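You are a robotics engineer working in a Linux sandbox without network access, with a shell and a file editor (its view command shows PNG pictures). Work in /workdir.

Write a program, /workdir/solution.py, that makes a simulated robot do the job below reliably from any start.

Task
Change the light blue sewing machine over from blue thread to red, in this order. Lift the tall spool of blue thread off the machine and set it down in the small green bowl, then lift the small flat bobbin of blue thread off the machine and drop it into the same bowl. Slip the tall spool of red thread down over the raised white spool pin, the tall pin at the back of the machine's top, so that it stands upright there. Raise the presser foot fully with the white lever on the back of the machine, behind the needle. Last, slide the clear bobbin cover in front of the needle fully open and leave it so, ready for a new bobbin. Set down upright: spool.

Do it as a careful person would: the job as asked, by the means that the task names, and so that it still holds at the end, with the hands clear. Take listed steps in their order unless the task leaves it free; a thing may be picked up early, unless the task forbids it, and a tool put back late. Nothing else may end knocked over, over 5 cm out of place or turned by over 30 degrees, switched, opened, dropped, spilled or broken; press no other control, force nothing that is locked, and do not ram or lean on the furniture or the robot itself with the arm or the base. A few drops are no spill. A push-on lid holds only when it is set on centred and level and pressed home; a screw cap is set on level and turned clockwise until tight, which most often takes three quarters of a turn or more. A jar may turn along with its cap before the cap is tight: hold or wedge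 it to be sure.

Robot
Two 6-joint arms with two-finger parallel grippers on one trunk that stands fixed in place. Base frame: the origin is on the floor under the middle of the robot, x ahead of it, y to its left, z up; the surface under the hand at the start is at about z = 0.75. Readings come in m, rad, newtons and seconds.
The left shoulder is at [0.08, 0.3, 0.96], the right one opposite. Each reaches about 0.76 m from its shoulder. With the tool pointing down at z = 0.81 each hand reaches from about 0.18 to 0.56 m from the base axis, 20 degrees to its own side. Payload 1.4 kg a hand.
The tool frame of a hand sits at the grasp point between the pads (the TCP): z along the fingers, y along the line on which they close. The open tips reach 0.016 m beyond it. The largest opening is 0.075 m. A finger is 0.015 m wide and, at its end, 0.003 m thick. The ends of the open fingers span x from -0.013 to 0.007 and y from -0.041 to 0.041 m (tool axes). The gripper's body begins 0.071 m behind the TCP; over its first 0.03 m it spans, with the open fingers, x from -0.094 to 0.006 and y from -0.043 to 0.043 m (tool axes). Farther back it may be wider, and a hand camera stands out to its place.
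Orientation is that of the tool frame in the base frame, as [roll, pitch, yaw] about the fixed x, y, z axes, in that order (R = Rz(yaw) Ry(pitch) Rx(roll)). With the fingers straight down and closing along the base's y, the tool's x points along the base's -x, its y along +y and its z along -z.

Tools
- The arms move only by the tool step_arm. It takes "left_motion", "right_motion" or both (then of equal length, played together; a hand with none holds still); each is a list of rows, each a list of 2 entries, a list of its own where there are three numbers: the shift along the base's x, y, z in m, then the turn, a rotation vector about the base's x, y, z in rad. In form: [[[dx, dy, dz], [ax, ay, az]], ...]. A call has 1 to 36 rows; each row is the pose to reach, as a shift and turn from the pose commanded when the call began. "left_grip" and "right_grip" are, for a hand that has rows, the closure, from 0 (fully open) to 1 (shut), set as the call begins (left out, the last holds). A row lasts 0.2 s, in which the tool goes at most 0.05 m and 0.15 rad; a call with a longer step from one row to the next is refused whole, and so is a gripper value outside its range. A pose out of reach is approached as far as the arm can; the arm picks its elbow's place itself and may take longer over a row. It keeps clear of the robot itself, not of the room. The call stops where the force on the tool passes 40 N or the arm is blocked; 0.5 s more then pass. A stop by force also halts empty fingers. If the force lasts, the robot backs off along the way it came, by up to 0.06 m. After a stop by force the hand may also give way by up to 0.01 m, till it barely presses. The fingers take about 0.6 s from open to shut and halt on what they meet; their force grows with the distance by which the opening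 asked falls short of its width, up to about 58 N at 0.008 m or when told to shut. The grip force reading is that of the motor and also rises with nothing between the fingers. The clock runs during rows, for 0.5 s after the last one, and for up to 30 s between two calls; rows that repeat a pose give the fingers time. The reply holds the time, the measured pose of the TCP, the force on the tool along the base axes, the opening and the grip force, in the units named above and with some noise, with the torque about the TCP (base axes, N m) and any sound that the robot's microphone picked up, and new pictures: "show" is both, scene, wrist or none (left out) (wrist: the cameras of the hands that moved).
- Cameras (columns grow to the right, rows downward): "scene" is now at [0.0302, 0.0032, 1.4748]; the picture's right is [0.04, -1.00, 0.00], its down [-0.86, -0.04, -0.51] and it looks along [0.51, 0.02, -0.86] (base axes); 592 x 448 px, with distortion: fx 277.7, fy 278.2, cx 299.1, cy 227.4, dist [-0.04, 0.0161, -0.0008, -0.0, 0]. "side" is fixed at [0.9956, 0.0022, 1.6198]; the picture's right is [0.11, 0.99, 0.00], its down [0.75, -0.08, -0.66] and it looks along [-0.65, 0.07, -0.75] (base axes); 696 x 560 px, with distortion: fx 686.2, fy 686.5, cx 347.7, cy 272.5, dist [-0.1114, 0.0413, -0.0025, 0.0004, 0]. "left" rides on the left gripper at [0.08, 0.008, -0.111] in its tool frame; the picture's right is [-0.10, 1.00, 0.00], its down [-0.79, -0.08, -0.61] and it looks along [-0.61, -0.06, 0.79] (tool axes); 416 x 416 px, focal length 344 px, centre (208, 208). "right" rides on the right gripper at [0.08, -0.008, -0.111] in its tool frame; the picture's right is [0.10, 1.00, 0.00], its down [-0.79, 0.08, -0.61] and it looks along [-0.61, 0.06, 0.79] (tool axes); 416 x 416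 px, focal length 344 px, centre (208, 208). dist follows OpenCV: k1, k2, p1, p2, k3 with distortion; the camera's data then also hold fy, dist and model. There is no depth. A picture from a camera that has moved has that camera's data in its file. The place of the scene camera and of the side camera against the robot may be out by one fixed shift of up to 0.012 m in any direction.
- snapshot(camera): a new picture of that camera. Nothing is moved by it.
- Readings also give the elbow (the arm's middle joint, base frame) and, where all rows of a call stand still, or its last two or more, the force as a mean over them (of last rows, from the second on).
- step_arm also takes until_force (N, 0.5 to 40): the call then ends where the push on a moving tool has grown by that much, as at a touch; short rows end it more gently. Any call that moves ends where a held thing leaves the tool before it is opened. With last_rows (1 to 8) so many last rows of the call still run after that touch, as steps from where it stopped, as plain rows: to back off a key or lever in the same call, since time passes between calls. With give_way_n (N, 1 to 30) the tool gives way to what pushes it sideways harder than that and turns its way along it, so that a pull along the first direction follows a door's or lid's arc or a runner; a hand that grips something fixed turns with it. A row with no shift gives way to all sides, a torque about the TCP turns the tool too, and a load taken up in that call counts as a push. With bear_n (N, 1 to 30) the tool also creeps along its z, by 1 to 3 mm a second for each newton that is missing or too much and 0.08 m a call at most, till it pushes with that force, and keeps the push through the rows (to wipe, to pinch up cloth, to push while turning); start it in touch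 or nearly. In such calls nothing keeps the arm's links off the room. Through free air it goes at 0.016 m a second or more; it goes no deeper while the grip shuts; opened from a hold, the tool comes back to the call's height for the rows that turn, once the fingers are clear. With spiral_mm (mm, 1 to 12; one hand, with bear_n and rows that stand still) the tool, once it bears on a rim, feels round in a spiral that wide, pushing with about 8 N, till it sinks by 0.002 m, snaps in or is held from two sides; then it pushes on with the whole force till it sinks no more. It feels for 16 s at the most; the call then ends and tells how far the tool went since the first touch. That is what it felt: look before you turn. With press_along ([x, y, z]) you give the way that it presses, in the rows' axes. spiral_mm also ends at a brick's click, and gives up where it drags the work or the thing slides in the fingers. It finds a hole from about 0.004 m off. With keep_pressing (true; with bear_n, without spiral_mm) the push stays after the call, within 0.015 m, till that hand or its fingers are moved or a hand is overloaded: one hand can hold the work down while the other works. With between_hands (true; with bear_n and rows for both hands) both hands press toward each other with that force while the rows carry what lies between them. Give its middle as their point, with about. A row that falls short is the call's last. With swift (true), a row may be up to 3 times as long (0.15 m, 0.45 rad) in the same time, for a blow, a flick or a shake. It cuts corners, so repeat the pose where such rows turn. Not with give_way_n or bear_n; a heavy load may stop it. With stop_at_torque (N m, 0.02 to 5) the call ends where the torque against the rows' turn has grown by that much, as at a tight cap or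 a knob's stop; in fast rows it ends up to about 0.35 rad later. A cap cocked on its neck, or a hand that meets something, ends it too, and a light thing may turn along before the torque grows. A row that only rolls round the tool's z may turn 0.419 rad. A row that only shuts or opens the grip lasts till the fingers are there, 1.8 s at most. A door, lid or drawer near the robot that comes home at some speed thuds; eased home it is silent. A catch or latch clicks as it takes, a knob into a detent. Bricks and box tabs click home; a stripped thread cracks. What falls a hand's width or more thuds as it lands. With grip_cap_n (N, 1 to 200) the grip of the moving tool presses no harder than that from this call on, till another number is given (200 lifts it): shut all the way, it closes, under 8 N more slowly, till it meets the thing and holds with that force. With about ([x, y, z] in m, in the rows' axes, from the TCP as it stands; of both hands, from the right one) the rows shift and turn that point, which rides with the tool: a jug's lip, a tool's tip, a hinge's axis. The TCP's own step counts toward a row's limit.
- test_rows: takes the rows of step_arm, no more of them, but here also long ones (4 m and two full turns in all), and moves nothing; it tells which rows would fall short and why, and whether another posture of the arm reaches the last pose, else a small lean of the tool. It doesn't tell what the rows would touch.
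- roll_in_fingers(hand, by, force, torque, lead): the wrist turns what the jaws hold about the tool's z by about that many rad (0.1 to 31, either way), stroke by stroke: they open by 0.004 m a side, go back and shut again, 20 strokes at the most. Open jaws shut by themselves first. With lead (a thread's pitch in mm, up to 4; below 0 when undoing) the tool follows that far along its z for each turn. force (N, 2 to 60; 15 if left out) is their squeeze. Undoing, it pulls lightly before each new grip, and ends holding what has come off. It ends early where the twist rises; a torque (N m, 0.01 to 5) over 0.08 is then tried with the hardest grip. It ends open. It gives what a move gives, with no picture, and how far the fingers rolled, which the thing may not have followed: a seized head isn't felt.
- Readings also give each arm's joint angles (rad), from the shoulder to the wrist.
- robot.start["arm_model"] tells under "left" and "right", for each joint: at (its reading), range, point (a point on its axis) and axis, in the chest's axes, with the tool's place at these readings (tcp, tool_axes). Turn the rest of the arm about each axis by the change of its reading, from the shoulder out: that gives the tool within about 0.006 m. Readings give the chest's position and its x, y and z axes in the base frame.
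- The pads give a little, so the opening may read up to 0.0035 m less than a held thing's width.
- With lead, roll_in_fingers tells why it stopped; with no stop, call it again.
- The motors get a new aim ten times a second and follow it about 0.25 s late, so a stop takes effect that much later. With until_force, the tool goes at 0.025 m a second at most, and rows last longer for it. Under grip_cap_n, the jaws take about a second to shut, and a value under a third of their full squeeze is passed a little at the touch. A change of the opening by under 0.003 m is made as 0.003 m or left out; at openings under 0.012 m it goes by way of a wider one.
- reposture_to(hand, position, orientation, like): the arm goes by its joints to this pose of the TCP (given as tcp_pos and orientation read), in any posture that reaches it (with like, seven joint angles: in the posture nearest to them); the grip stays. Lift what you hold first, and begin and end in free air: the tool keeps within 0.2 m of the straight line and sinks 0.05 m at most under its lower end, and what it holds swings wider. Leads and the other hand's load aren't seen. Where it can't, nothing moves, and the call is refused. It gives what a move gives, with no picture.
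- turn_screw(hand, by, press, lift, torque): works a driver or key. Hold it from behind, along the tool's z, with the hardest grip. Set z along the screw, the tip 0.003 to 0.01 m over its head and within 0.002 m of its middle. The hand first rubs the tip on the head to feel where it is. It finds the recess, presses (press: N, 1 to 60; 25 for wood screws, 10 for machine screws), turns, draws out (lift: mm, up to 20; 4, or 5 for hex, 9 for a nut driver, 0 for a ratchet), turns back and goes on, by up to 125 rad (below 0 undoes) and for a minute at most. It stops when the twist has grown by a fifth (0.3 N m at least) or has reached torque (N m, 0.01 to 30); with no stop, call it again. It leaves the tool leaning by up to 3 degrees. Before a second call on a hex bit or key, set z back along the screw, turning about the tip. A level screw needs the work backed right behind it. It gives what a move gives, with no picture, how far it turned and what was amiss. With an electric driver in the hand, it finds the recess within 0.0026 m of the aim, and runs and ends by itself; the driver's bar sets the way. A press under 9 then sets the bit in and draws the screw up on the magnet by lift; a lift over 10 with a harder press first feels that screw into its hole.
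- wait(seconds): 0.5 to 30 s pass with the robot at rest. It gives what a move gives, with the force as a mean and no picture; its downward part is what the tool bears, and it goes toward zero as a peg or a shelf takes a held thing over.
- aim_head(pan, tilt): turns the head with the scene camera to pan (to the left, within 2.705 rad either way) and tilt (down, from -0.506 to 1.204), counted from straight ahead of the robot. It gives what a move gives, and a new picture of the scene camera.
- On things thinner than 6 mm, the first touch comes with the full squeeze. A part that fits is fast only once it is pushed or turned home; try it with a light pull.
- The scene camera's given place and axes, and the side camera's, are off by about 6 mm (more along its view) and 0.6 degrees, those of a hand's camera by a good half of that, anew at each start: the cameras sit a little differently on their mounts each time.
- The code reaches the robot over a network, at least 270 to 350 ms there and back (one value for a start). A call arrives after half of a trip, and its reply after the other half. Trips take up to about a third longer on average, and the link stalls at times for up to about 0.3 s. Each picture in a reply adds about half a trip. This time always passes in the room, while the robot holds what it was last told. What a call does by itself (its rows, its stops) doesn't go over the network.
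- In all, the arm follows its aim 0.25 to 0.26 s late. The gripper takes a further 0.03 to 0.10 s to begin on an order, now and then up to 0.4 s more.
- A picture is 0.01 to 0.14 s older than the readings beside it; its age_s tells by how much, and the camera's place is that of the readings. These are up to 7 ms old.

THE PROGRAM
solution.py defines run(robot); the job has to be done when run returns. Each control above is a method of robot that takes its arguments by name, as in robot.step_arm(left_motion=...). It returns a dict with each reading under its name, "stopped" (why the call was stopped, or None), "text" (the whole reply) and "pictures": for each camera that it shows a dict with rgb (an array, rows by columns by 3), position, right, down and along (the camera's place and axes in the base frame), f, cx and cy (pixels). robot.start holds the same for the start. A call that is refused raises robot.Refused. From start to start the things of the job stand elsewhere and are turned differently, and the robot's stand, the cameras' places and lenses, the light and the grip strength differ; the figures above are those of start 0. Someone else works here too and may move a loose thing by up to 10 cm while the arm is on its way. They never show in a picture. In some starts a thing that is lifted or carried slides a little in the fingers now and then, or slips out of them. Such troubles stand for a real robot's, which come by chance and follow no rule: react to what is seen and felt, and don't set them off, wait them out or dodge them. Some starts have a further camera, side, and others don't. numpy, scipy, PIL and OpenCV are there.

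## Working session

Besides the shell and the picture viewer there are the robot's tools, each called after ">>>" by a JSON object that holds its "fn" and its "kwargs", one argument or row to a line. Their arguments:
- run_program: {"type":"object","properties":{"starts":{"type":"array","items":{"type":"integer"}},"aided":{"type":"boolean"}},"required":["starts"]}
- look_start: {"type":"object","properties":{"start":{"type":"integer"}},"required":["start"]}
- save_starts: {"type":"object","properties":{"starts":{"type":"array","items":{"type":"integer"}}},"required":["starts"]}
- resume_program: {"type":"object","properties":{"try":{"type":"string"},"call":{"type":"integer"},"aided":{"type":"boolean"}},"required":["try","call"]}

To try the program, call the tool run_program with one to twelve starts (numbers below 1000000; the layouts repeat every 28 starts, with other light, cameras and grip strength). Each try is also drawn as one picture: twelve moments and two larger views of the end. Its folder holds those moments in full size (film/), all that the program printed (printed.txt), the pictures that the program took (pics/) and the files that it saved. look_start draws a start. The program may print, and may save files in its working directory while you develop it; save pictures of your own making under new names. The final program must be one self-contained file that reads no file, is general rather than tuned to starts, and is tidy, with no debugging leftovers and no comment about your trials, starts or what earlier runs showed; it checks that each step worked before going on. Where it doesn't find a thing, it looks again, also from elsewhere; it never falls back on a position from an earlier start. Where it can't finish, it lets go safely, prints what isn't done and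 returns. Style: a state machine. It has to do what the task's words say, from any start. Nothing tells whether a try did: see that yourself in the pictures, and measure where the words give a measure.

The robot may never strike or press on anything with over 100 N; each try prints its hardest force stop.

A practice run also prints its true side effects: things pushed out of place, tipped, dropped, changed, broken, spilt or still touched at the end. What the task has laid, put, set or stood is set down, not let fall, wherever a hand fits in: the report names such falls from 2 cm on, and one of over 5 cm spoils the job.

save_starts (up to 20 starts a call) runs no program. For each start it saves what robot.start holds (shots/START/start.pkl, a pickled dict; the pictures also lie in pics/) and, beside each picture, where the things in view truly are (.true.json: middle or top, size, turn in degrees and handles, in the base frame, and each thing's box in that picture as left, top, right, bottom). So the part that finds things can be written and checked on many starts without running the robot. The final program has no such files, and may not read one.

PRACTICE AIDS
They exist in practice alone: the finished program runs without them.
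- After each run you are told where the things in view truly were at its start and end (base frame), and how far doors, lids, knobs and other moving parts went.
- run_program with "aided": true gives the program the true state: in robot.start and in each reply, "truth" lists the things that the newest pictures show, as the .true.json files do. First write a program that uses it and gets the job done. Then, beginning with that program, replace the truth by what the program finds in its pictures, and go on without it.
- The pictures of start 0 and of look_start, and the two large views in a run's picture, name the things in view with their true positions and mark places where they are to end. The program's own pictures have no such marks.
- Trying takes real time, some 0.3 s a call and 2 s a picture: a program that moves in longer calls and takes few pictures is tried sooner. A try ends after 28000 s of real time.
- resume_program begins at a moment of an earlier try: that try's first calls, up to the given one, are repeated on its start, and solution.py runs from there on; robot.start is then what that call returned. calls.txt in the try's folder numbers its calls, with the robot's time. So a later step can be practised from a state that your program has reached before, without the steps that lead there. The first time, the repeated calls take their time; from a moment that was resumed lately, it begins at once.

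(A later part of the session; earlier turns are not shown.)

View /workdir/runs/044_start1036/film.png

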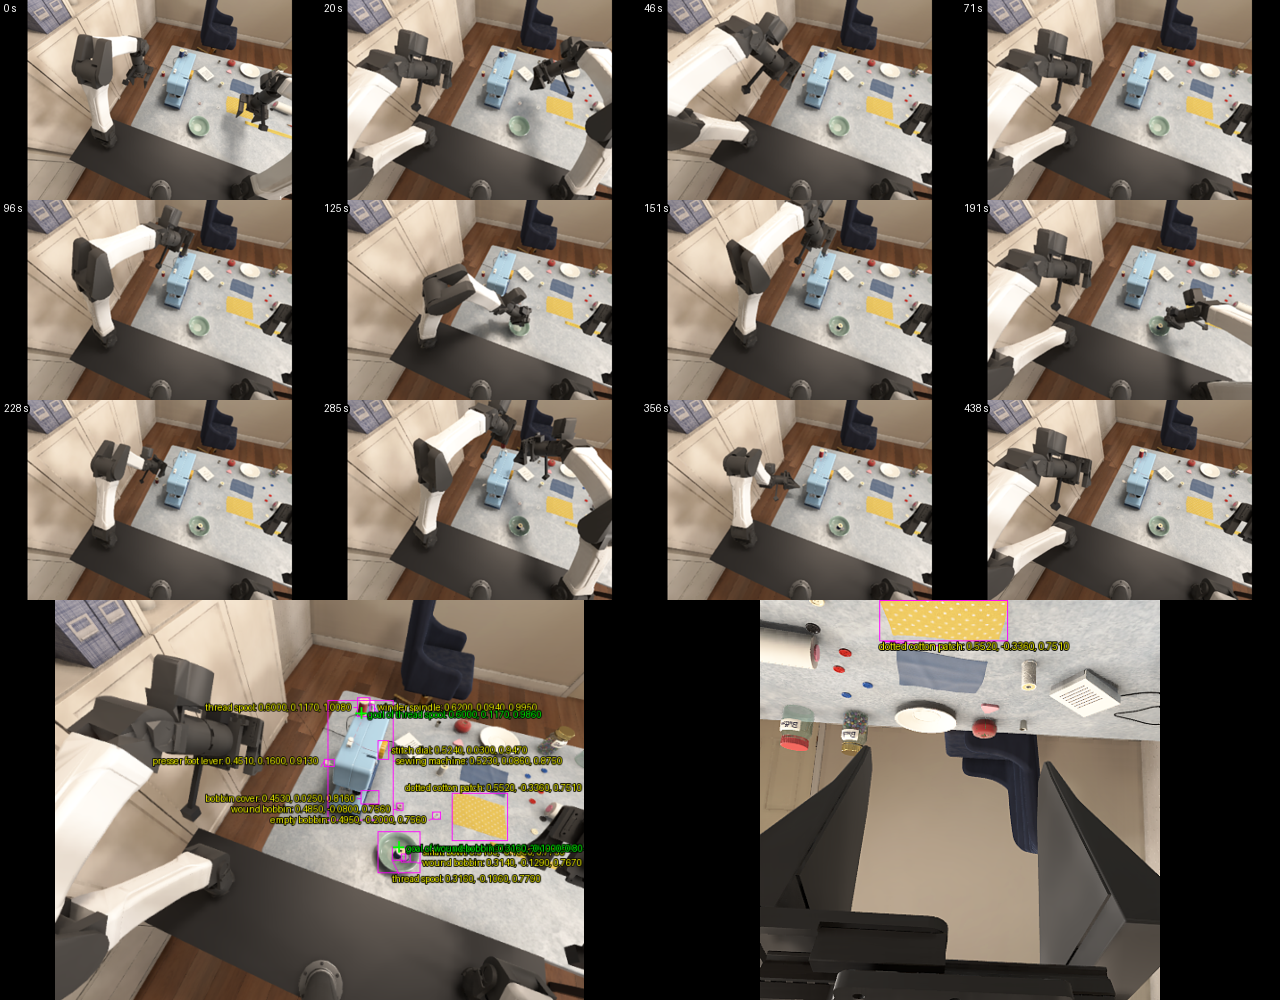

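>>> {"fn": "run_program", "kwargs": {
  "starts": [1048,1049,1050,1051,1052,1053,1054,1055,1056,1057,1058,1059]
}}

```text
start 1048: the program ran to its end; ended at 555 s after 220 calls; force stops 0; side effects: none; picture: runs/045_start1048/film.png
truly, at the start (base frame, m): thread spool middle [0.65, 0.017, 1.008], turned 0.0 degrees; small bowl middle [0.34, -0.201, 0.773], turned -130.0 degrees; wound bobbin middle [0.67, -0.006, 0.996], turned 0.0 degrees; thread spool middle [0.695, 0.133, 0.772], turned 41.0 degrees; spool pin seat top [0.65, 0.017, 0.986], turned 0.0 degrees; presser foot lever middle [0.501, 0.059, 0.885], turned to -0.0 degrees (shut 0.0, open 55.0); bobbin cover middle [0.503, -0.041, 0.816], slid to 0.0 (shut 0.0, open 0.034); empty bobbin middle [0.545, -0.3, 0.756], turned 0.0 degrees; wound bobbin middle [0.535, -0.18, 0.756], turned 0.0 degrees; dotted cotton patch middle [0.602, -0.436, 0.751], its own corners [[0.539, -0.524, 0.751], [0.667, -0.518, 0.751], [0.662, -0.351, 0.751], [0.535, -0.358, 0.752]], 100% lying open; stitch dial middle [0.574, -0.07, 0.947], turned to 40.0 degrees (shut 0.0, open 280.0); presser foot middle [0.5, 0.012, 0.843], slid to -0.0 (shut 0.0, open 0.008); sewing machine middle [0.573, -0.013, 0.875], turned 0.0 degrees; thread spool middle [0.725, -0.29, 0.772], turned 0.0 degrees; reverse lever middle [0.655, -0.063, 0.851], slid to -0.0 (shut 0.0, open 0.012); accessory drawer middle [0.615, -0.035, 0.767], slid to 0.0 (shut 0.0, open 0.06)
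truly, at the end (base frame, m): thread spool middle [0.339, -0.201, 0.779], turned -17.0 degrees; small bowl middle [0.34, -0.201, 0.773], turned -129.0 degrees; wound bobbin middle [0.339, -0.225, 0.766], turned 43.0 degrees; thread spool middle [0.649, 0.017, 1.008], turned 38.0 degrees; spool pin seat top [0.65, 0.017, 0.986], turned 0.0 degrees; presser foot lever middle [0.501, 0.06, 0.913], turned to 54.9 degrees (shut 0.0, open 55.0); bobbin cover middle [0.503, -0.075, 0.816], slid to 0.034 (shut 0.0, open 0.034); tension dial middle [0.517, -0.055, 0.954], turned to 80.0 degrees (shut 0.0, open 160.0); stitch dial middle [0.574, -0.07, 0.947], turned to 40.0 degrees (shut 0.0, open 280.0); empty bobbin middle [0.545, -0.3, 0.756], turned 0.0 degrees; wound bobbin middle [0.535, -0.18, 0.756], turned 0.0 degrees; needle bar middle [0.502, -0.001, 0.873], slid to 0.0004 (shut 0.0, open 0.022); presser foot middle [0.5, 0.012, 0.851], slid to 0.0078 (shut 0.0, open 0.008)
truly, parts that move: presser foot lever turns from 0 (shut) to 55 (open) degrees: -0 at the start, -0 to 55 on the way, 54.9 at the end; bobbin cover slides from 0 (shut) to 34 (open) mm: 0 at the start, 0 to 34 on the way, 34 at the end; stitch dial turns from 0 (shut) to 280 (open) degrees: 40 at the start, 40 to 40 on the way, 40 at the end; presser foot slides from 0 (shut) to 8 (open) mm: -0 at the start, -0 to 7.8 on the way, 7.8 at the end; reverse lever slides from 0 (shut) to 12 (open) mm: -0 at the start, -0 to -0 on the way, -0 at the end; accessory drawer slides from 0 (shut) to 60 (open) mm: 0 at the start, 0 to 0 on the way, 0 at the end; winder spindle turns from 0 (shut) to 360 (open) degrees: -0 at the start, -0.4 to -0 on the way, -0.4 at the end; handwheel turns from 0 (shut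) to 360 (open) degrees: -0 at the start, -0 to -0 on the way, 0 at the end
Done: find the sewing machine.
Done: stand the blue spool in the bowl.
Done: drop the blue bobbin into the bowl.
Done: slip the red spool over the spool pin.
Done: raise the presser foot.
Done: slide the bobbin cover open.

start 1049: the program ran to its end; ended at 464 s after 185 calls; force stops 0; side effects: none; picture: runs/045_start1049/film.png
truly, at the start (base frame, m): thread spool middle [0.65, 0.017, 1.008], turned 0.0 degrees; small bowl middle [0.388, -0.155, 0.773], turned 13.0 degrees; wound bobbin middle [0.67, -0.006, 0.996], turned 0.0 degrees; thread spool middle [0.67, 0.152, 0.772], turned -98.0 degrees; spool pin seat top [0.65, 0.017, 0.986], turned 0.0 degrees; presser foot lever middle [0.501, 0.059, 0.885], turned to -0.0 degrees (shut 0.0, open 55.0); empty bobbin middle [0.545, -0.3, 0.756], turned 0.0 degrees; wound bobbin middle [0.535, -0.18, 0.756], turned 0.0 degrees; dotted cotton patch middle [0.602, -0.436, 0.751], its own corners [[0.539, -0.524, 0.751], [0.667, -0.518, 0.751], [0.662, -0.351, 0.751], [0.535, -0.358, 0.752]], 100% lying open; stitch dial middle [0.574, -0.07, 0.947], turned to 40.0 degrees (shut 0.0, open 280.0); presser foot middle [0.5, 0.012, 0.843], slid to -0.0 (shut 0.0, open 0.008); sewing machine middle [0.573, -0.013, 0.875], turned 0.0 degrees; thread spool middle [0.725, -0.29, 0.772], turned 0.0 degrees; reverse lever middle [0.655, -0.063, 0.851], slid to -0.0 (shut 0.0, open 0.012); accessory drawer middle [0.615, -0.035, 0.767], slid to 0.0 (shut 0.0, open 0.06); button middle [0.6, -0.61, 0.752], turned 160.0 degrees
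truly, at the end (base frame, m): thread spool middle [0.391, -0.159, 0.779], turned -1.0 degrees; small bowl middle [0.388, -0.155, 0.773], turned 14.0 degrees; wound bobbin middle [0.372, -0.144, 0.763], turned -74.0 degrees; thread spool middle [0.65, 0.017, 1.008], turned -88.0 degrees; spool pin seat top [0.65, 0.017, 0.986], turned 0.0 degrees; presser foot lever middle [0.501, 0.06, 0.913], turned to 54.9 degrees (shut 0.0, open 55.0); bobbin cover middle [0.503, -0.075, 0.816], slid to 0.034 (shut 0.0, open 0.034); tension dial middle [0.517, -0.055, 0.954], turned to 80.0 degrees (shut 0.0, open 160.0); stitch dial middle [0.574, -0.07, 0.947], turned to 40.0 degrees (shut 0.0, open 280.0); empty bobbin middle [0.545, -0.3, 0.756], turned 0.0 degrees; wound bobbin middle [0.535, -0.18, 0.756], turned 0.0 degrees; presser foot middle [0.5, 0.012, 0.851], slid to 0.0078 (shut 0.0, open 0.008); needle bar middle [0.502, -0.001, 0.873], slid to 0.0002 (shut 0.0, open 0.022)
truly, parts that move: presser foot lever turns from 0 (shut) to 55 (open) degrees: -0 at the start, -0 to 55 on the way, 54.9 at the end; stitch dial turns from 0 (shut) to 280 (open) degrees: 40 at the start, 40 to 40 on the way, 40 at the end; presser foot slides from 0 (shut) to 8 (open) mm: -0 at the start, -0 to 7.8 on the way, 7.8 at the end; reverse lever slides from 0 (shut) to 12 (open) mm: -0 at the start, -0 to -0 on the way, -0 at the end; accessory drawer slides from 0 (shut) to 60 (open) mm: 0 at the start, 0 to 0 on the way, 0 at the end; winder spindle turns from 0 (shut) to 360 (open) degrees: -0 at the start, -0 to 0.3 on the way, 0.3 at the end; handwheel turns from 0 (shut) to 360 (open) degrees: -0 at the start, -0 to -0 on the way, -0 at the end; power switch slides from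 0 (shut) to 10 (open) mm: -0 at the start, -0 to -0 on the way, -0 at the end
Done: find the sewing machine.
Done: stand the blue spool in the bowl.
Done: drop the blue bobbin into the bowl.
Done: slip the red spool over the spool pin.
Done: raise the presser foot.
Done: slide the bobbin cover open.

start 1050: the program ran to its end; ended at 588 s after 223 calls; force stops 0; side effects: none; picture: runs/045_start1050/film.png
truly, at the start (base frame, m): thread spool middle [0.7, 0.017, 1.008], turned 0.0 degrees; small bowl middle [0.383, -0.085, 0.773], turned 98.0 degrees; wound bobbin middle [0.72, -0.006, 0.996], turned 0.0 degrees; thread spool middle [0.739, 0.143, 0.772], turned 23.0 degrees; spool pin seat top [0.7, 0.017, 0.986], turned 0.0 degrees; presser foot lever middle [0.551, 0.059, 0.885], turned to -0.0 degrees (shut 0.0, open 55.0); bobbin cover middle [0.553, -0.041, 0.816], slid to 0.0 (shut 0.0, open 0.034); empty bobbin middle [0.595, -0.3, 0.756], turned 0.0 degrees; wound bobbin middle [0.585, -0.18, 0.756], turned 0.0 degrees; dotted cotton patch middle [0.652, -0.436, 0.751], its own corners [[0.589, -0.524, 0.751], [0.717, -0.518, 0.751], [0.712, -0.351, 0.751], [0.585, -0.358, 0.752]], 100% lying open; stitch dial middle [0.624, -0.07, 0.947], turned to 40.0 degrees (shut 0.0, open 280.0); presser foot middle [0.55, 0.012, 0.843], slid to -0.0 (shut 0.0, open 0.008); sewing machine middle [0.623, -0.013, 0.875], turned 0.0 degrees; thread spool middle [0.775, -0.29, 0.772], turned 0.0 degrees; accessory drawer middle [0.665, -0.035, 0.767], slid to 0.0 (shut 0.0, open 0.06); spool pin middle [0.7, 0.017, 1.01], slid to 0.032 (shut 0.0, open 0.032)
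truly, at the end (base frame, m): thread spool middle [0.388, -0.086, 0.779], turned -98.0 degrees; small bowl middle [0.383, -0.085, 0.773], turned 98.0 degrees; wound bobbin middle [0.383, -0.109, 0.766], turned 44.0 degrees; thread spool middle [0.7, 0.018, 1.008], turned 4.0 degrees; spool pin seat top [0.7, 0.017, 0.986], turned 0.0 degrees; presser foot lever middle [0.551, 0.06, 0.913], turned to 54.9 degrees (shut 0.0, open 55.0); bobbin cover middle [0.553, -0.075, 0.816], slid to 0.034 (shut 0.0, open 0.034); tension dial middle [0.567, -0.055, 0.954], turned to 80.0 degrees (shut 0.0, open 160.0); stitch dial middle [0.624, -0.07, 0.947], turned to 40.0 degrees (shut 0.0, open 280.0); empty bobbin middle [0.595, -0.3, 0.756], turned 0.0 degrees; wound bobbin middle [0.585, -0.18, 0.756], turned 0.0 degrees; needle bar middle [0.552, -0.001, 0.873], slid to 0.0004 (shut 0.0, open 0.022); presser foot middle [0.55, 0.012, 0.851], slid to 0.0078 (shut 0.0, open 0.008)
truly, parts that move: presser foot lever turns from 0 (shut) to 55 (open) degrees: -0 at the start, -0 to 55 on the way, 54.9 at the end; bobbin cover slides from 0 (shut) to 34 (open) mm: 0 at the start, 0 to 34 on the way, 34 at the end; stitch dial turns from 0 (shut) to 280 (open) degrees: 40 at the start, 40 to 40 on the way, 40 at the end; presser foot slides from 0 (shut) to 8 (open) mm: -0 at the start, -0 to 7.8 on the way, 7.8 at the end; accessory drawer slides from 0 (shut) to 60 (open) mm: 0 at the start, 0 to 0 on the way, 0 at the end; spool pin slides from 0 (shut) to 32 (open) mm: 32 at the start, 31.9 to 32 on the way, 31.9 at the end; power switch slides from 0 (shut) to 10 (open) mm: -0 at the start, -0 to -0 on the way, -0 at the end; winder spindle turns from 0 (shut) to 360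 (open) degrees: -0 at the start, -0.1 to 0.7 on the way, 0.7 at the end
Done: find the sewing machine.
Done: stand the blue spool in the bowl.
Done: drop the blue bobbin into the bowl.
Done: slip the red spool over the spool pin.
Done: raise the presser foot.
Done: slide the bobbin cover open.

start 1051: the program ran to its end; ended at 504 s after 203 calls; force stops 0; side effects: none; picture: runs/045_start1051/film.png
truly, at the start (base frame, m): thread spool middle [0.65, -0.033, 1.008], turned 0.0 degrees; small bowl middle [0.29, -0.074, 0.773], turned 137.0 degrees; wound bobbin middle [0.67, -0.056, 0.996], turned 0.0 degrees; thread spool middle [0.674, 0.1, 0.772], turned -102.0 degrees; spool pin seat top [0.65, -0.033, 0.986], turned 0.0 degrees; presser foot lever middle [0.501, 0.009, 0.885], turned to -0.0 degrees (shut 0.0, open 55.0); bobbin cover middle [0.503, -0.091, 0.816], slid to 0.0 (shut 0.0, open 0.034); wound bobbin middle [0.535, -0.23, 0.756], turned 0.0 degrees; empty bobbin middle [0.545, -0.35, 0.756], turned 0.0 degrees; tension dial middle [0.517, -0.104, 0.954], turned to 80.0 degrees (shut 0.0, open 160.0); stitch dial middle [0.574, -0.12, 0.947], turned to 40.0 degrees (shut 0.0, open 280.0); presser foot middle [0.5, -0.038, 0.843], slid to -0.0 (shut 0.0, open 0.008); dotted cotton patch middle [0.602, -0.486, 0.751], its own corners [[0.539, -0.574, 0.751], [0.667, -0.568, 0.751], [0.662, -0.401, 0.751], [0.535, -0.408, 0.752]], 100% lying open; sewing machine middle [0.573, -0.063, 0.875], turned 0.0 degrees; reverse lever middle [0.655, -0.113, 0.851], slid to -0.0 (shut 0.0, open 0.012); accessory drawer middle [0.615, -0.085, 0.767], slid to 0.0 (shut 0.0, open 0.06)
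truly, at the end (base frame, m): thread spool middle [0.29, -0.073, 0.779], turned 71.0 degrees; small bowl middle [0.29, -0.074, 0.773], turned 137.0 degrees; wound bobbin middle [0.289, -0.096, 0.765], turned 42.0 degrees; thread spool middle [0.65, -0.033, 1.008], turned -134.0 degrees; spool pin seat top [0.65, -0.033, 0.986], turned 0.0 degrees; presser foot lever middle [0.501, 0.01, 0.913], turned to 54.9 degrees (shut 0.0, open 55.0); bobbin cover middle [0.503, -0.125, 0.816], slid to 0.034 (shut 0.0, open 0.034); tension dial middle [0.517, -0.105, 0.954], turned to 80.0 degrees (shut 0.0, open 160.0); stitch dial middle [0.574, -0.12, 0.947], turned to 40.0 degrees (shut 0.0, open 280.0); needle bar middle [0.502, -0.051, 0.873], slid to 0.0003 (shut 0.0, open 0.022); wound bobbin middle [0.535, -0.23, 0.756], turned 0.0 degrees; presser foot middle [0.5, -0.038, 0.851], slid to 0.0078 (shut 0.0, open 0.008); empty bobbin middle [0.545, -0.35, 0.756], turned 0.0 degrees; sewing machine middle [0.573, -0.064, 0.875], turned 0.0 degrees
truly, parts that move: presser foot lever turns from 0 (shut) to 55 (open) degrees: -0 at the start, -0 to 55 on the way, 54.9 at the end; bobbin cover slides from 0 (shut) to 34 (open) mm: 0 at the start, 0 to 34 on the way, 34 at the end; tension dial turns from 0 (shut) to 160 (open) degrees: 80 at the start, 80 to 80 on the way, 80 at the end; stitch dial turns from 0 (shut) to 280 (open) degrees: 40 at the start, 40 to 40 on the way, 40 at the end; presser foot slides from 0 (shut) to 8 (open) mm: -0 at the start, -0 to 7.8 on the way, 7.8 at the end; reverse lever slides from 0 (shut) to 12 (open) mm: -0 at the start, -0 to -0 on the way, -0 at the end; accessory drawer slides from 0 (shut) to 60 (open) mm: 0 at the start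, 0 to 0 on the way, 0 at the end; handwheel turns from 0 (shut) to 360 (open) degrees: -0 at the start, -0 to -0 on the way, 0 at the end
Done: find the sewing machine.
Done: stand the blue spool in the bowl.
Done: drop the blue bobbin into the bowl.
Done: slip the red spool over the spool pin.
Done: raise the presser foot.
Done: slide the bobbin cover open.

start 1052: the program ran to its end; ended at 534 s after 209 calls; force stops 0; side effects: none; picture: runs/045_start1052/film.png
truly, at the start (base frame, m): thread spool middle [0.65, -0.083, 1.008], turned 0.0 degrees; small bowl middle [0.337, -0.112, 0.773], turned -92.0 degrees; wound bobbin middle [0.67, -0.106, 0.996], turned 0.0 degrees; thread spool middle [0.71, 0.055, 0.772], turned -80.0 degrees; spool pin seat top [0.65, -0.083, 0.986], turned 0.0 degrees; presser foot lever middle [0.501, -0.041, 0.885], turned to -0.0 degrees (shut 0.0, open 55.0); bobbin cover middle [0.503, -0.141, 0.816], slid to 0.0 (shut 0.0, open 0.034); wound bobbin middle [0.535, -0.28, 0.756], turned 0.0 degrees; empty bobbin middle [0.545, -0.4, 0.756], turned 0.0 degrees; stitch dial middle [0.574, -0.17, 0.947], turned to 40.0 degrees (shut 0.0, open 280.0); presser foot middle [0.5, -0.088, 0.843], slid to -0.0 (shut 0.0, open 0.008); sewing machine middle [0.573, -0.113, 0.875], turned 0.0 degrees; accessory drawer middle [0.615, -0.135, 0.767], slid to 0.0 (shut 0.0, open 0.06); dotted cotton patch middle [0.602, -0.536, 0.751], its own corners [[0.539, -0.624, 0.751], [0.667, -0.618, 0.751], [0.662, -0.451, 0.751], [0.535, -0.458, 0.752]], 100% lying open; power switch middle [0.713, -0.141, 0.853], slid to -0.0 (shut 0.0, open 0.01); thread spool middle [0.725, -0.39, 0.772], turned 0.0 degrees
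truly, at the end (base frame, m): thread spool middle [0.336, -0.109, 0.779], turned 54.0 degrees; small bowl middle [0.337, -0.112, 0.773], turned -92.0 degrees; wound bobbin middle [0.336, -0.133, 0.765], turned 43.0 degrees; thread spool middle [0.649, -0.083, 1.008], turned -92.0 degrees; spool pin seat top [0.65, -0.083, 0.986], turned 0.0 degrees; presser foot lever middle [0.501, -0.04, 0.913], turned to 54.9 degrees (shut 0.0, open 55.0); bobbin cover middle [0.503, -0.175, 0.816], slid to 0.034 (shut 0.0, open 0.034); tension dial middle [0.517, -0.155, 0.954], turned to 80.0 degrees (shut 0.0, open 160.0); stitch dial middle [0.574, -0.17, 0.947], turned to 40.0 degrees (shut 0.0, open 280.0); needle bar middle [0.502, -0.101, 0.873], slid to 0.0002 (shut 0.0, open 0.022); presser foot middle [0.5, -0.088, 0.851], slid to 0.0078 (shut 0.0, open 0.008); wound bobbin middle [0.535, -0.28, 0.756], turned 0.0 degrees; sewing machine middle [0.573, -0.114, 0.875], turned 0.0 degrees; empty bobbin middle [0.545, -0.4, 0.756], turned 0.0 degrees; reverse lever middle [0.656, -0.163, 0.851], slid to -0.0 (shut 0.0, open 0.012)
truly, parts that move: presser foot lever turns from 0 (shut) to 55 (open) degrees: -0 at the start, -0 to 55 on the way, 54.9 at the end; bobbin cover slides from 0 (shut) to 34 (open) mm: 0 at the start, 0 to 34 on the way, 34 at the end; stitch dial turns from 0 (shut) to 280 (open) degrees: 40 at the start, 40 to 40 on the way, 40 at the end; presser foot slides from 0 (shut) to 8 (open) mm: -0 at the start, -0 to 7.8 on the way, 7.8 at the end; accessory drawer slides from 0 (shut) to 60 (open) mm: 0 at the start, 0 to 0 on the way, 0 at the end; power switch slides from 0 (shut) to 10 (open) mm: -0 at the start, -0 to -0 on the way, -0 at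 the end; handwheel turns from 0 (shut) to 360 (open) degrees: -0 at the start, -0 to -0 on the way, 0 at the end; tension dial turns from 0 (shut) to 160 (open) degrees: 80 at the start, 80 to 80 on the way, 80 at the end
Done: find the sewing machine.
Done: stand the blue spool in the bowl.
Done: drop the blue bobbin into the bowl.
Done: slip the red spool over the spool pin.
Done: raise the presser foot.
Done: slide the bobbin cover open.

start 1053: the program ran to its end; ended at 502 s after 208 calls; force stops 0; side effects: none; picture: runs/045_start1053/film.png
truly, at the start (base frame, m): thread spool middle [0.65, 0.017, 1.008], turned 0.0 degrees; small bowl middle [0.337, 0.009, 0.773], turned -10.0 degrees; wound bobbin middle [0.67, -0.006, 0.996], turned 0.0 degrees; thread spool middle [0.693, 0.082, 0.772], turned 153.0 degrees; spool pin seat top [0.65, 0.017, 0.986], turned 0.0 degrees; presser foot lever middle [0.501, 0.059, 0.885], turned to -0.0 degrees (shut 0.0, open 55.0); empty bobbin middle [0.545, -0.3, 0.756], turned 0.0 degrees; wound bobbin middle [0.535, -0.18, 0.756], turned 0.0 degrees; dotted cotton patch middle [0.602, -0.436, 0.751], its own corners [[0.539, -0.524, 0.751], [0.667, -0.518, 0.751], [0.662, -0.351, 0.751], [0.535, -0.358, 0.752]], 100% lying open; stitch dial middle [0.574, -0.07, 0.947], turned to 40.0 degrees (shut 0.0, open 280.0); presser foot middle [0.5, 0.012, 0.843], slid to -0.0 (shut 0.0, open 0.008); thread spool middle [0.725, -0.29, 0.772], turned 0.0 degrees; sewing machine middle [0.573, -0.013, 0.875], turned 0.0 degrees; accessory drawer middle [0.615, -0.035, 0.767], slid to 0.0 (shut 0.0, open 0.06); button middle [0.6, -0.61, 0.752], turned 160.0 degrees; power switch middle [0.713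, -0.041, 0.853], slid to -0.0 (shut 0.0, open 0.01)
truly, at the end (base frame, m): thread spool middle [0.336, 0.008, 0.779], turned -68.0 degrees; small bowl middle [0.337, 0.009, 0.773], turned -9.0 degrees; wound bobbin middle [0.339, -0.01, 0.767], turned -1.0 degrees; thread spool middle [0.651, 0.016, 1.008], turned 173.0 degrees; spool pin seat top [0.65, 0.017, 0.986], turned 0.0 degrees; presser foot lever middle [0.501, 0.06, 0.913], turned to 54.9 degrees (shut 0.0, open 55.0); bobbin cover middle [0.503, -0.075, 0.816], slid to 0.034 (shut 0.0, open 0.034); tension dial middle [0.517, -0.055, 0.954], turned to 80.0 degrees (shut 0.0, open 160.0); stitch dial middle [0.574, -0.07, 0.947], turned to 40.0 degrees (shut 0.0, open 280.0); empty bobbin middle [0.545, -0.3, 0.756], turned 0.0 degrees; wound bobbin middle [0.535, -0.18, 0.756], turned 0.0 degrees; needle bar middle [0.502, -0.001, 0.873], slid to 0.0004 (shut 0.0, open 0.022); presser foot middle [0.5, 0.012, 0.851], slid to 0.0078 (shut 0.0, open 0.008)
truly, parts that move: presser foot lever turns from 0 (shut) to 55 (open) degrees: -0 at the start, -0 to 55 on the way, 54.9 at the end; stitch dial turns from 0 (shut) to 280 (open) degrees: 40 at the start, 40 to 40 on the way, 40 at the end; presser foot slides from 0 (shut) to 8 (open) mm: -0 at the start, -0 to 7.8 on the way, 7.8 at the end; accessory drawer slides from 0 (shut) to 60 (open) mm: 0 at the start, 0 to 0 on the way, 0 at the end; power switch slides from 0 (shut) to 10 (open) mm: -0 at the start, -0 to -0 on the way, -0 at the end; handwheel turns from 0 (shut) to 360 (open) degrees: -0 at the start, -0 to -0 on the way, 0 at the end; bobbin cover slides from 0 (shut) to 34 (open) mm: 0 at the start, 0 to 34 on the way, 34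 at the end; tension dial turns from 0 (shut) to 160 (open) degrees: 80 at the start, 80 to 80 on the way, 80 at the end
Done: find the sewing machine.
Done: stand the blue spool in the bowl.
Done: drop the blue bobbin into the bowl.
Done: slip the red spool over the spool pin.
Done: raise the presser foot.
Done: slide the bobbin cover open.

start 1054: the program ran to its end; ended at 588 s after 222 calls; force stops 0; side effects: none; picture: runs/045_start1054/film.png
truly, at the start (base frame, m): thread spool middle [0.65, -0.033, 1.008], turned 0.0 degrees; small bowl middle [0.312, -0.165, 0.773], turned -45.0 degrees; wound bobbin middle [0.67, -0.056, 0.996], turned 0.0 degrees; thread spool middle [0.668, 0.121, 0.772], turned -82.0 degrees; spool pin seat top [0.65, -0.033, 0.986], turned 0.0 degrees; presser foot lever middle [0.501, 0.009, 0.885], turned to -0.0 degrees (shut 0.0, open 55.0); wound bobbin middle [0.535, -0.23, 0.756], turned 0.0 degrees; empty bobbin middle [0.545, -0.35, 0.756], turned 0.0 degrees; tension dial middle [0.517, -0.104, 0.954], turned to 80.0 degrees (shut 0.0, open 160.0); stitch dial middle [0.574, -0.12, 0.947], turned to 40.0 degrees (shut 0.0, open 280.0); presser foot middle [0.5, -0.038, 0.843], slid to -0.0 (shut 0.0, open 0.008); sewing machine middle [0.573, -0.063, 0.875], turned 0.0 degrees; dotted cotton patch middle [0.602, -0.486, 0.751], its own corners [[0.539, -0.574, 0.751], [0.667, -0.568, 0.751], [0.662, -0.401, 0.751], [0.535, -0.408, 0.752]], 100% lying open; reverse lever middle [0.655, -0.113, 0.851], slid to -0.0 (shut 0.0, open 0.012); accessory drawer middle [0.615, -0.085, 0.767], slid to 0.0 (shut 0.0, open 0.06); thread spool middle [0.725, -0.34, 0.772], turned 0.0 degrees
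truly, at the end (base frame, m): thread spool middle [0.309, -0.162, 0.779], turned 40.0 degrees; small bowl middle [0.312, -0.165, 0.773], turned -45.0 degrees; wound bobbin middle [0.312, -0.185, 0.763], turned 57.0 degrees; thread spool middle [0.651, -0.034, 1.008], turned -114.0 degrees; spool pin seat top [0.65, -0.033, 0.986], turned 0.0 degrees; presser foot lever middle [0.501, 0.01, 0.913], turned to 54.9 degrees (shut 0.0, open 55.0); bobbin cover middle [0.503, -0.125, 0.816], slid to 0.034 (shut 0.0, open 0.034); tension dial middle [0.517, -0.105, 0.954], turned to 80.0 degrees (shut 0.0, open 160.0); stitch dial middle [0.574, -0.12, 0.947], turned to 40.0 degrees (shut 0.0, open 280.0); needle bar middle [0.502, -0.051, 0.873], slid to 0.0003 (shut 0.0, open 0.022); presser foot middle [0.5, -0.038, 0.851], slid to 0.0078 (shut 0.0, open 0.008); wound bobbin middle [0.535, -0.23, 0.756], turned 0.0 degrees; empty bobbin middle [0.545, -0.35, 0.756], turned 0.0 degrees; sewing machine middle [0.573, -0.064, 0.875], turned 0.0 degrees
truly, parts that move: presser foot lever turns from 0 (shut) to 55 (open) degrees: -0 at the start, -0 to 55 on the way, 54.9 at the end; tension dial turns from 0 (shut) to 160 (open) degrees: 80 at the start, 80 to 80 on the way, 80 at the end; stitch dial turns from 0 (shut) to 280 (open) degrees: 40 at the start, 40 to 40 on the way, 40 at the end; presser foot slides from 0 (shut) to 8 (open) mm: -0 at the start, -0 to 7.8 on the way, 7.8 at the end; reverse lever slides from 0 (shut) to 12 (open) mm: -0 at the start, -0 to -0 on the way, -0 at the end; accessory drawer slides from 0 (shut) to 60 (open) mm: 0 at the start, 0 to 0 on the way, 0 at the end; spool pin slides from 0 (shut) to 32 (open) mm: 32 at the start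, 32 to 32 on the way, 32 at the end; winder spindle turns from 0 (shut) to 360 (open) degrees: -0 at the start, -0 to 0.4 on the way, 0.4 at the end
Done: find the sewing machine.
Done: stand the blue spool in the bowl.
Done: drop the blue bobbin into the bowl.
Done: slip the red spool over the spool pin.
Done: raise the presser foot.
Done: slide the bobbin cover open.

start 1055: the program ran to its end; ended at 556 s after 222 calls; force stops 0; side effects: none; picture: runs/045_start1055/film.png
truly, at the start (base frame, m): thread spool middle [0.7, 0.017, 1.008], turned 0.0 degrees; small bowl middle [0.358, -0.058, 0.773], turned -171.0 degrees; wound bobbin middle [0.72, -0.006, 0.996], turned 0.0 degrees; thread spool middle [0.762, 0.137, 0.772], turned 33.0 degrees; spool pin seat top [0.7, 0.017, 0.986], turned 0.0 degrees; presser foot lever middle [0.551, 0.059, 0.885], turned to -0.0 degrees (shut 0.0, open 55.0); bobbin cover middle [0.553, -0.041, 0.816], slid to 0.0 (shut 0.0, open 0.034); empty bobbin middle [0.595, -0.3, 0.756], turned 0.0 degrees; wound bobbin middle [0.585, -0.18, 0.756], turned 0.0 degrees; dotted cotton patch middle [0.652, -0.436, 0.751], its own corners [[0.589, -0.524, 0.751], [0.717, -0.518, 0.751], [0.712, -0.351, 0.751], [0.585, -0.358, 0.752]], 100% lying open; presser foot middle [0.55, 0.012, 0.843], slid to -0.0 (shut 0.0, open 0.008); stitch dial middle [0.624, -0.07, 0.947], turned to 40.0 degrees (shut 0.0, open 280.0); sewing machine middle [0.623, -0.013, 0.875], turned 0.0 degrees; thread spool middle [0.775, -0.29, 0.772], turned 0.0 degrees; button middle [0.65, -0.61, 0.752], turned 160.0 degrees
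truly, at the end (base frame, m): thread spool middle [0.355, -0.056, 0.779], turned 18.0 degrees; small bowl middle [0.358, -0.058, 0.773], turned -171.0 degrees; wound bobbin middle [0.355, -0.078, 0.763], turned -54.0 degrees; thread spool middle [0.699, 0.018, 1.008], turned 35.0 degrees; spool pin seat top [0.7, 0.017, 0.986], turned 0.0 degrees; presser foot lever middle [0.551, 0.06, 0.913], turned to 54.9 degrees (shut 0.0, open 55.0); bobbin cover middle [0.553, -0.075, 0.816], slid to 0.034 (shut 0.0, open 0.034); tension dial middle [0.567, -0.055, 0.954], turned to 80.0 degrees (shut 0.0, open 160.0); stitch dial middle [0.624, -0.07, 0.947], turned to 40.0 degrees (shut 0.0, open 280.0); empty bobbin middle [0.595, -0.3, 0.756], turned 0.0 degrees; presser foot middle [0.55, 0.012, 0.851], slid to 0.0078 (shut 0.0, open 0.008); needle bar middle [0.552, -0.001, 0.873], slid to 0.0004 (shut 0.0, open 0.022); wound bobbin middle [0.585, -0.18, 0.756], turned 0.0 degrees
truly, parts that move: presser foot lever turns from 0 (shut) to 55 (open) degrees: -0 at the start, -0 to 55 on the way, 54.9 at the end; bobbin cover slides from 0 (shut) to 34 (open) mm: 0 at the start, 0 to 34 on the way, 34 at the end; presser foot slides from 0 (shut) to 8 (open) mm: -0 at the start, -0 to 7.8 on the way, 7.8 at the end; stitch dial turns from 0 (shut) to 280 (open) degrees: 40 at the start, 40 to 40 on the way, 40 at the end; winder spindle turns from 0 (shut) to 360 (open) degrees: -0 at the start, -0 to 0.3 on the way, 0.2 at the end; handwheel turns from 0 (shut) to 360 (open) degrees: -0 at the start, -0 to -0 on the way, -0 at the end; tension dial turns from 0 (shut) to 160 (open) degrees: 80 at the start, 80 to 80 on the way, 80 at the end; reverse lever slides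 from 0 (shut) to 12 (open) mm: -0 at the start, -0 to -0 on the way, -0 at the end
Done: find the sewing machine.
Done: stand the blue spool in the bowl.
Done: drop the blue bobbin into the bowl.
Done: slip the red spool over the spool pin.
Done: raise the presser foot.
Done: slide the bobbin cover open.

start 1056: the program ran to its end; ended at 566 s after 217 calls; force stops 0; side effects: none; picture: runs/045_start1056/film.png
truly, at the start (base frame, m): thread spool middle [0.7, -0.033, 1.008], turned 0.0 degrees; small bowl middle [0.337, -0.227, 0.773], turned 165.0 degrees; wound bobbin middle [0.72, -0.056, 0.996], turned 0.0 degrees; thread spool middle [0.741, 0.046, 0.772], turned 154.0 degrees; spool pin seat top [0.7, -0.033, 0.986], turned 0.0 degrees; presser foot lever middle [0.551, 0.009, 0.885], turned to -0.0 degrees (shut 0.0, open 55.0); wound bobbin middle [0.585, -0.23, 0.756], turned 0.0 degrees; empty bobbin middle [0.595, -0.35, 0.756], turned 0.0 degrees; stitch dial middle [0.624, -0.12, 0.947], turned to 40.0 degrees (shut 0.0, open 280.0); presser foot middle [0.55, -0.038, 0.843], slid to -0.0 (shut 0.0, open 0.008); dotted cotton patch middle [0.652, -0.486, 0.751], its own corners [[0.589, -0.574, 0.751], [0.717, -0.568, 0.751], [0.712, -0.401, 0.751], [0.585, -0.408, 0.752]], 100% lying open; sewing machine middle [0.623, -0.063, 0.875], turned 0.0 degrees; thread spool middle [0.775, -0.34, 0.772], turned 0.0 degrees; winder spindle middle [0.72, -0.056, 0.995], turned to -0.0 degrees (shut 0.0, open 360.0); pedal plug middle [0.768, -0.085, 0.809], turned 90.0 degrees; handwheel middle [0.77, -0.063, 0.94], turned to -0.0 degrees (shut 0.0, open 360.0)
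truly, at the end (base frame, m): thread spool middle [0.339, -0.229, 0.779], turned -91.0 degrees; small bowl middle [0.337, -0.227, 0.773], turned 165.0 degrees; wound bobbin middle [0.326, -0.249, 0.766], turned 14.0 degrees; thread spool middle [0.7, -0.034, 1.008], turned 97.0 degrees; spool pin seat top [0.7, -0.033, 0.986], turned 0.0 degrees; presser foot lever middle [0.551, 0.01, 0.913], turned to 54.9 degrees (shut 0.0, open 55.0); bobbin cover middle [0.553, -0.125, 0.816], slid to 0.034 (shut 0.0, open 0.034); tension dial middle [0.567, -0.105, 0.954], turned to 80.0 degrees (shut 0.0, open 160.0); stitch dial middle [0.624, -0.12, 0.947], turned to 40.0 degrees (shut 0.0, open 280.0); needle bar middle [0.552, -0.051, 0.873], slid to 0.0002 (shut 0.0, open 0.022); presser foot middle [0.55, -0.038, 0.851], slid to 0.0078 (shut 0.0, open 0.008); wound bobbin middle [0.585, -0.23, 0.756], turned 0.0 degrees; empty bobbin middle [0.595, -0.35, 0.756], turned 0.0 degrees
truly, parts that move: presser foot lever turns from 0 (shut) to 55 (open) degrees: -0 at the start, -0 to 55 on the way, 54.9 at the end; stitch dial turns from 0 (shut) to 280 (open) degrees: 40 at the start, 40 to 40 on the way, 40 at the end; presser foot slides from 0 (shut) to 8 (open) mm: -0 at the start, -0 to 7.8 on the way, 7.8 at the end; winder spindle turns from 0 (shut) to 360 (open) degrees: -0 at the start, -0.6 to 0.2 on the way, 0.2 at the end; handwheel turns from 0 (shut) to 360 (open) degrees: -0 at the start, -0 to -0 on the way, 0 at the end; bobbin cover slides from 0 (shut) to 34 (open) mm: 0 at the start, 0 to 34 on the way, 34 at the end; tension dial turns from 0 (shut) to 160 (open) degrees: 80 at the start, 80 to 80 on the way, 80 at the end; reverse lever slides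 from 0 (shut) to 12 (open) mm: -0 at the start, -0 to -0 on the way, -0 at the end
Done: find the sewing machine.
Done: stand the blue spool in the bowl.
Done: drop the blue bobbin into the bowl.
Done: slip the red spool over the spool pin.
Done: raise the presser foot.
Done: slide the bobbin cover open.

start 1057: the program ran to its end; ended at 580 s after 234 calls; force stops 0; side effects: none; picture: runs/045_start1057/film.png
truly, at the start (base frame, m): thread spool middle [0.65, -0.083, 1.008], turned 0.0 degrees; small bowl middle [0.318, -0.114, 0.773], turned -45.0 degrees; wound bobbin middle [0.67, -0.106, 0.996], turned 0.0 degrees; thread spool middle [0.668, 0.019, 0.772], turned 143.0 degrees; spool pin seat top [0.65, -0.083, 0.986], turned 0.0 degrees; presser foot lever middle [0.501, -0.041, 0.885], turned to -0.0 degrees (shut 0.0, open 55.0); bobbin cover middle [0.503, -0.141, 0.816], slid to 0.0 (shut 0.0, open 0.034); wound bobbin middle [0.535, -0.28, 0.756], turned 0.0 degrees; empty bobbin middle [0.545, -0.4, 0.756], turned 0.0 degrees; stitch dial middle [0.574, -0.17, 0.947], turned to 40.0 degrees (shut 0.0, open 280.0); presser foot middle [0.5, -0.088, 0.843], slid to -0.0 (shut 0.0, open 0.008); sewing machine middle [0.573, -0.113, 0.875], turned 0.0 degrees; dotted cotton patch middle [0.602, -0.536, 0.751], its own corners [[0.539, -0.624, 0.751], [0.667, -0.618, 0.751], [0.662, -0.451, 0.751], [0.535, -0.458, 0.752]], 100% lying open; winder spindle middle [0.67, -0.106, 0.995], turned to -0.0 degrees (shut 0.0, open 360.0); power switch middle [0.713, -0.141, 0.853], slid to -0.0 (shut 0.0, open 0.01); thread spool middle [0.725, -0.39, 0.772], turned 0.0 degrees
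truly, at the end (base frame, m): thread spool middle [0.318, -0.117, 0.779], turned 70.0 degrees; small bowl middle [0.318, -0.114, 0.773], turned -45.0 degrees; wound bobbin middle [0.313, -0.135, 0.767], turned 1.0 degrees; thread spool middle [0.649, -0.084, 1.008], turned 131.0 degrees; spool pin seat top [0.65, -0.083, 0.986], turned 0.0 degrees; presser foot lever middle [0.501, -0.04, 0.913], turned to 54.9 degrees (shut 0.0, open 55.0); bobbin cover middle [0.503, -0.175, 0.816], slid to 0.034 (shut 0.0, open 0.034); tension dial middle [0.517, -0.155, 0.954], turned to 80.0 degrees (shut 0.0, open 160.0); stitch dial middle [0.574, -0.17, 0.947], turned to 40.0 degrees (shut 0.0, open 280.0); needle bar middle [0.502, -0.101, 0.873], slid to 0.0002 (shut 0.0, open 0.022); presser foot middle [0.5, -0.088, 0.851], slid to 0.0078 (shut 0.0, open 0.008); wound bobbin middle [0.535, -0.28, 0.756], turned 0.0 degrees; sewing machine middle [0.573, -0.114, 0.875], turned 0.0 degrees; empty bobbin middle [0.545, -0.4, 0.756], turned 0.0 degrees; winder spindle middle [0.67, -0.106, 0.995], turned to -1.1 degrees (shut 0.0, open 360.0); reverse lever middle [0.655, -0.163, 0.851], slid to -0.0 (shut 0.0, open 0.012)
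truly, parts that move: presser foot lever turns from 0 (shut) to 55 (open) degrees: -0 at the start, -0 to 55 on the way, 54.9 at the end; bobbin cover slides from 0 (shut) to 34 (open) mm: 0 at the start, 0 to 34 on the way, 34 at the end; stitch dial turns from 0 (shut) to 280 (open) degrees: 40 at the start, 40 to 40 on the way, 40 at the end; presser foot slides from 0 (shut) to 8 (open) mm: -0 at the start, -0 to 7.8 on the way, 7.8 at the end; winder spindle turns from 0 (shut) to 360 (open) degrees: -0 at the start, -1.1 to -0 on the way, -1.1 at the end; power switch slides from 0 (shut) to 10 (open) mm: -0 at the start, -0 to -0 on the way, -0 at the end; handwheel turns from 0 (shut) to 360 (open) degrees: -0 at the start, -0 to -0 on the way, -0 at the end; tension dial turns from 0 (shut) to 160 (open) degrees: 80 at the start, 80 to 80 on the way, 80 at the end
Done: find the sewing machine.
Done: stand the blue spool in the bowl.
Done: drop the blue bobbin into the bowl.
Done: slip the red spool over the spool pin.
Done: raise the presser foot.
Done: slide the bobbin cover open.

start 1058: the program ran to its end; ended at 580 s after 214 calls; force stops 0; side effects: none; picture: runs/045_start1058/film.png
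truly, at the start (base frame, m): thread spool middle [0.65, -0.033, 1.008], turned 0.0 degrees; small bowl middle [0.313, -0.071, 0.773], turned 179.0 degrees; wound bobbin middle [0.67, -0.056, 0.996], turned 0.0 degrees; thread spool middle [0.679, 0.035, 0.772], turned 163.0 degrees; spool pin seat top [0.65, -0.033, 0.986], turned 0.0 degrees; presser foot lever middle [0.501, 0.009, 0.885], turned to -0.0 degrees (shut 0.0, open 55.0); bobbin cover middle [0.503, -0.091, 0.816], slid to 0.0 (shut 0.0, open 0.034); empty bobbin middle [0.545, -0.35, 0.756], turned 0.0 degrees; wound bobbin middle [0.535, -0.23, 0.756], turned 0.0 degrees; stitch dial middle [0.574, -0.12, 0.947], turned to 40.0 degrees (shut 0.0, open 280.0); presser foot middle [0.5, -0.038, 0.843], slid to -0.0 (shut 0.0, open 0.008); dotted cotton patch middle [0.602, -0.486, 0.751], its own corners [[0.539, -0.574, 0.751], [0.667, -0.568, 0.751], [0.662, -0.401, 0.751], [0.535, -0.408, 0.752]], 100% lying open; sewing machine middle [0.573, -0.063, 0.875], turned 0.0 degrees; reverse lever middle [0.655, -0.113, 0.851], slid to -0.0 (shut 0.0, open 0.012); thread spool middle [0.725, -0.34, 0.772], turned 0.0 degrees; handwheel middle [0.72, -0.063, 0.94], turned to -0.0 degrees (shut 0.0, open 360.0)
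truly, at the end (base frame, m): thread spool middle [0.31, -0.072, 0.779], turned 35.0 degrees; small bowl middle [0.313, -0.071, 0.773], turned 179.0 degrees; wound bobbin middle [0.312, -0.095, 0.766], turned 43.0 degrees; thread spool middle [0.65, -0.033, 1.008], turned 154.0 degrees; spool pin seat top [0.65, -0.033, 0.986], turned 0.0 degrees; presser foot lever middle [0.501, 0.01, 0.913], turned to 54.9 degrees (shut 0.0, open 55.0); bobbin cover middle [0.503, -0.125, 0.816], slid to 0.034 (shut 0.0, open 0.034); tension dial middle [0.517, -0.105, 0.954], turned to 80.0 degrees (shut 0.0, open 160.0); stitch dial middle [0.574, -0.12, 0.947], turned to 40.0 degrees (shut 0.0, open 280.0); needle bar middle [0.502, -0.051, 0.873], slid to 0.0002 (shut 0.0, open 0.022); presser foot middle [0.5, -0.038, 0.851], slid to 0.0078 (shut 0.0, open 0.008); wound bobbin middle [0.535, -0.23, 0.756], turned 0.0 degrees; empty bobbin middle [0.545, -0.35, 0.756], turned 0.0 degrees; sewing machine middle [0.573, -0.064, 0.875], turned 0.0 degrees
truly, parts that move: presser foot lever turns from 0 (shut) to 55 (open) degrees: -0 at the start, -0 to 55 on the way, 54.9 at the end; bobbin cover slides from 0 (shut) to 34 (open) mm: 0 at the start, 0 to 34 on the way, 34 at the end; stitch dial turns from 0 (shut) to 280 (open) degrees: 40 at the start, 40 to 40 on the way, 40 at the end; presser foot slides from 0 (shut) to 8 (open) mm: -0 at the start, -0 to 7.8 on the way, 7.8 at the end; reverse lever slides from 0 (shut) to 12 (open) mm: -0 at the start, -0 to -0 on the way, -0 at the end; handwheel turns from 0 (shut) to 360 (open) degrees: -0 at the start, -0 to -0 on the way, 0 at the end; tension dial turns from 0 (shut) to 160 (open) degrees: 80 at the start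, 80 to 80 on the way, 80 at the end; accessory drawer slides from 0 (shut) to 60 (open) mm: 0 at the start, 0 to 0 on the way, 0 at the end
Done: find the sewing machine.
Done: stand the blue spool in the bowl.
Done: drop the blue bobbin into the bowl.
Done: slip the red spool over the spool pin.
Done: raise the presser foot.
Done: slide the bobbin cover open.

start 1059: the program ran to its end; ended at 558 s after 209 calls; force stops 0; side effects: none; picture: runs/045_start1059/film.png
truly, at the start (base frame, m): thread spool middle [0.7, -0.033, 1.008], turned 0.0 degrees; small bowl middle [0.377, -0.071, 0.773], turned 99.0 degrees; wound bobbin middle [0.72, -0.056, 0.996], turned 0.0 degrees; thread spool middle [0.735, 0.084, 0.772], turned 97.0 degrees; spool pin seat top [0.7, -0.033, 0.986], turned 0.0 degrees; presser foot lever middle [0.551, 0.009, 0.885], turned to -0.0 degrees (shut 0.0, open 55.0); bobbin cover middle [0.553, -0.091, 0.816], slid to 0.0 (shut 0.0, open 0.034); wound bobbin middle [0.585, -0.23, 0.756], turned 0.0 degrees; empty bobbin middle [0.595, -0.35, 0.756], turned 0.0 degrees; stitch dial middle [0.624, -0.12, 0.947], turned to 40.0 degrees (shut 0.0, open 280.0); presser foot middle [0.55, -0.038, 0.843], slid to -0.0 (shut 0.0, open 0.008); sewing machine middle [0.623, -0.063, 0.875], turned 0.0 degrees; dotted cotton patch middle [0.652, -0.486, 0.751], its own corners [[0.589, -0.574, 0.751], [0.717, -0.568, 0.751], [0.712, -0.401, 0.751], [0.585, -0.408, 0.752]], 100% lying open; thread spool middle [0.775, -0.34, 0.772], turned 0.0 degrees; winder spindle middle [0.72, -0.056, 0.995], turned to -0.0 degrees (shut 0.0, open 360.0); power switch middle [0.763, -0.091, 0.853], slid to -0.0 (shut 0.0, open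 0.01)
truly, at the end (base frame, m): thread spool middle [0.38, -0.073, 0.779], turned -52.0 degrees; small bowl middle [0.377, -0.071, 0.773], turned 99.0 degrees; wound bobbin middle [0.357, -0.071, 0.763], turned -36.0 degrees; thread spool middle [0.699, -0.033, 1.008], turned 52.0 degrees; spool pin seat top [0.7, -0.033, 0.986], turned 0.0 degrees; presser foot lever middle [0.551, 0.01, 0.913], turned to 54.9 degrees (shut 0.0, open 55.0); bobbin cover middle [0.553, -0.125, 0.816], slid to 0.034 (shut 0.0, open 0.034); tension dial middle [0.567, -0.105, 0.954], turned to 80.0 degrees (shut 0.0, open 160.0); stitch dial middle [0.624, -0.12, 0.947], turned to 40.0 degrees (shut 0.0, open 280.0); needle bar middle [0.552, -0.051, 0.873], slid to 0.0002 (shut 0.0, open 0.022); presser foot middle [0.55, -0.038, 0.851], slid to 0.0078 (shut 0.0, open 0.008); wound bobbin middle [0.585, -0.23, 0.756], turned 0.0 degrees; empty bobbin middle [0.595, -0.35, 0.756], turned 0.0 degrees
truly, parts that move: presser foot lever turns from 0 (shut) to 55 (open) degrees: -0 at the start, -0 to 55 on the way, 54.9 at the end; bobbin cover slides from 0 (shut) to 34 (open) mm: 0 at the start, 0 to 34 on the way, 34 at the end; stitch dial turns from 0 (shut) to 280 (open) degrees: 40 at the start, 40 to 40 on the way, 40 at the end; presser foot slides from 0 (shut) to 8 (open) mm: -0 at the start, -0 to 7.8 on the way, 7.8 at the end; winder spindle turns from 0 (shut) to 360 (open) degrees: -0 at the start, -0 to 0.1 on the way, 0.1 at the end; power switch slides from 0 (shut) to 10 (open) mm: -0 at the start, -0 to -0 on the way, -0 at the end; handwheel turns from 0 (shut) to 360 (open) degrees: -0 at the start, -0 to -0 on the way, 0 at the end; tension dial turns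 from 0 (shut) to 160 (open) degrees: 80 at the start, 80 to 80 on the way, 80 at the end
Done: find the sewing machine.
Done: stand the blue spool in the bowl.
Done: drop the blue bobbin into the bowl.
Done: slip the red spool over the spool pin.
Done: raise the presser foot.
Done: slide the bobbin cover open.
```

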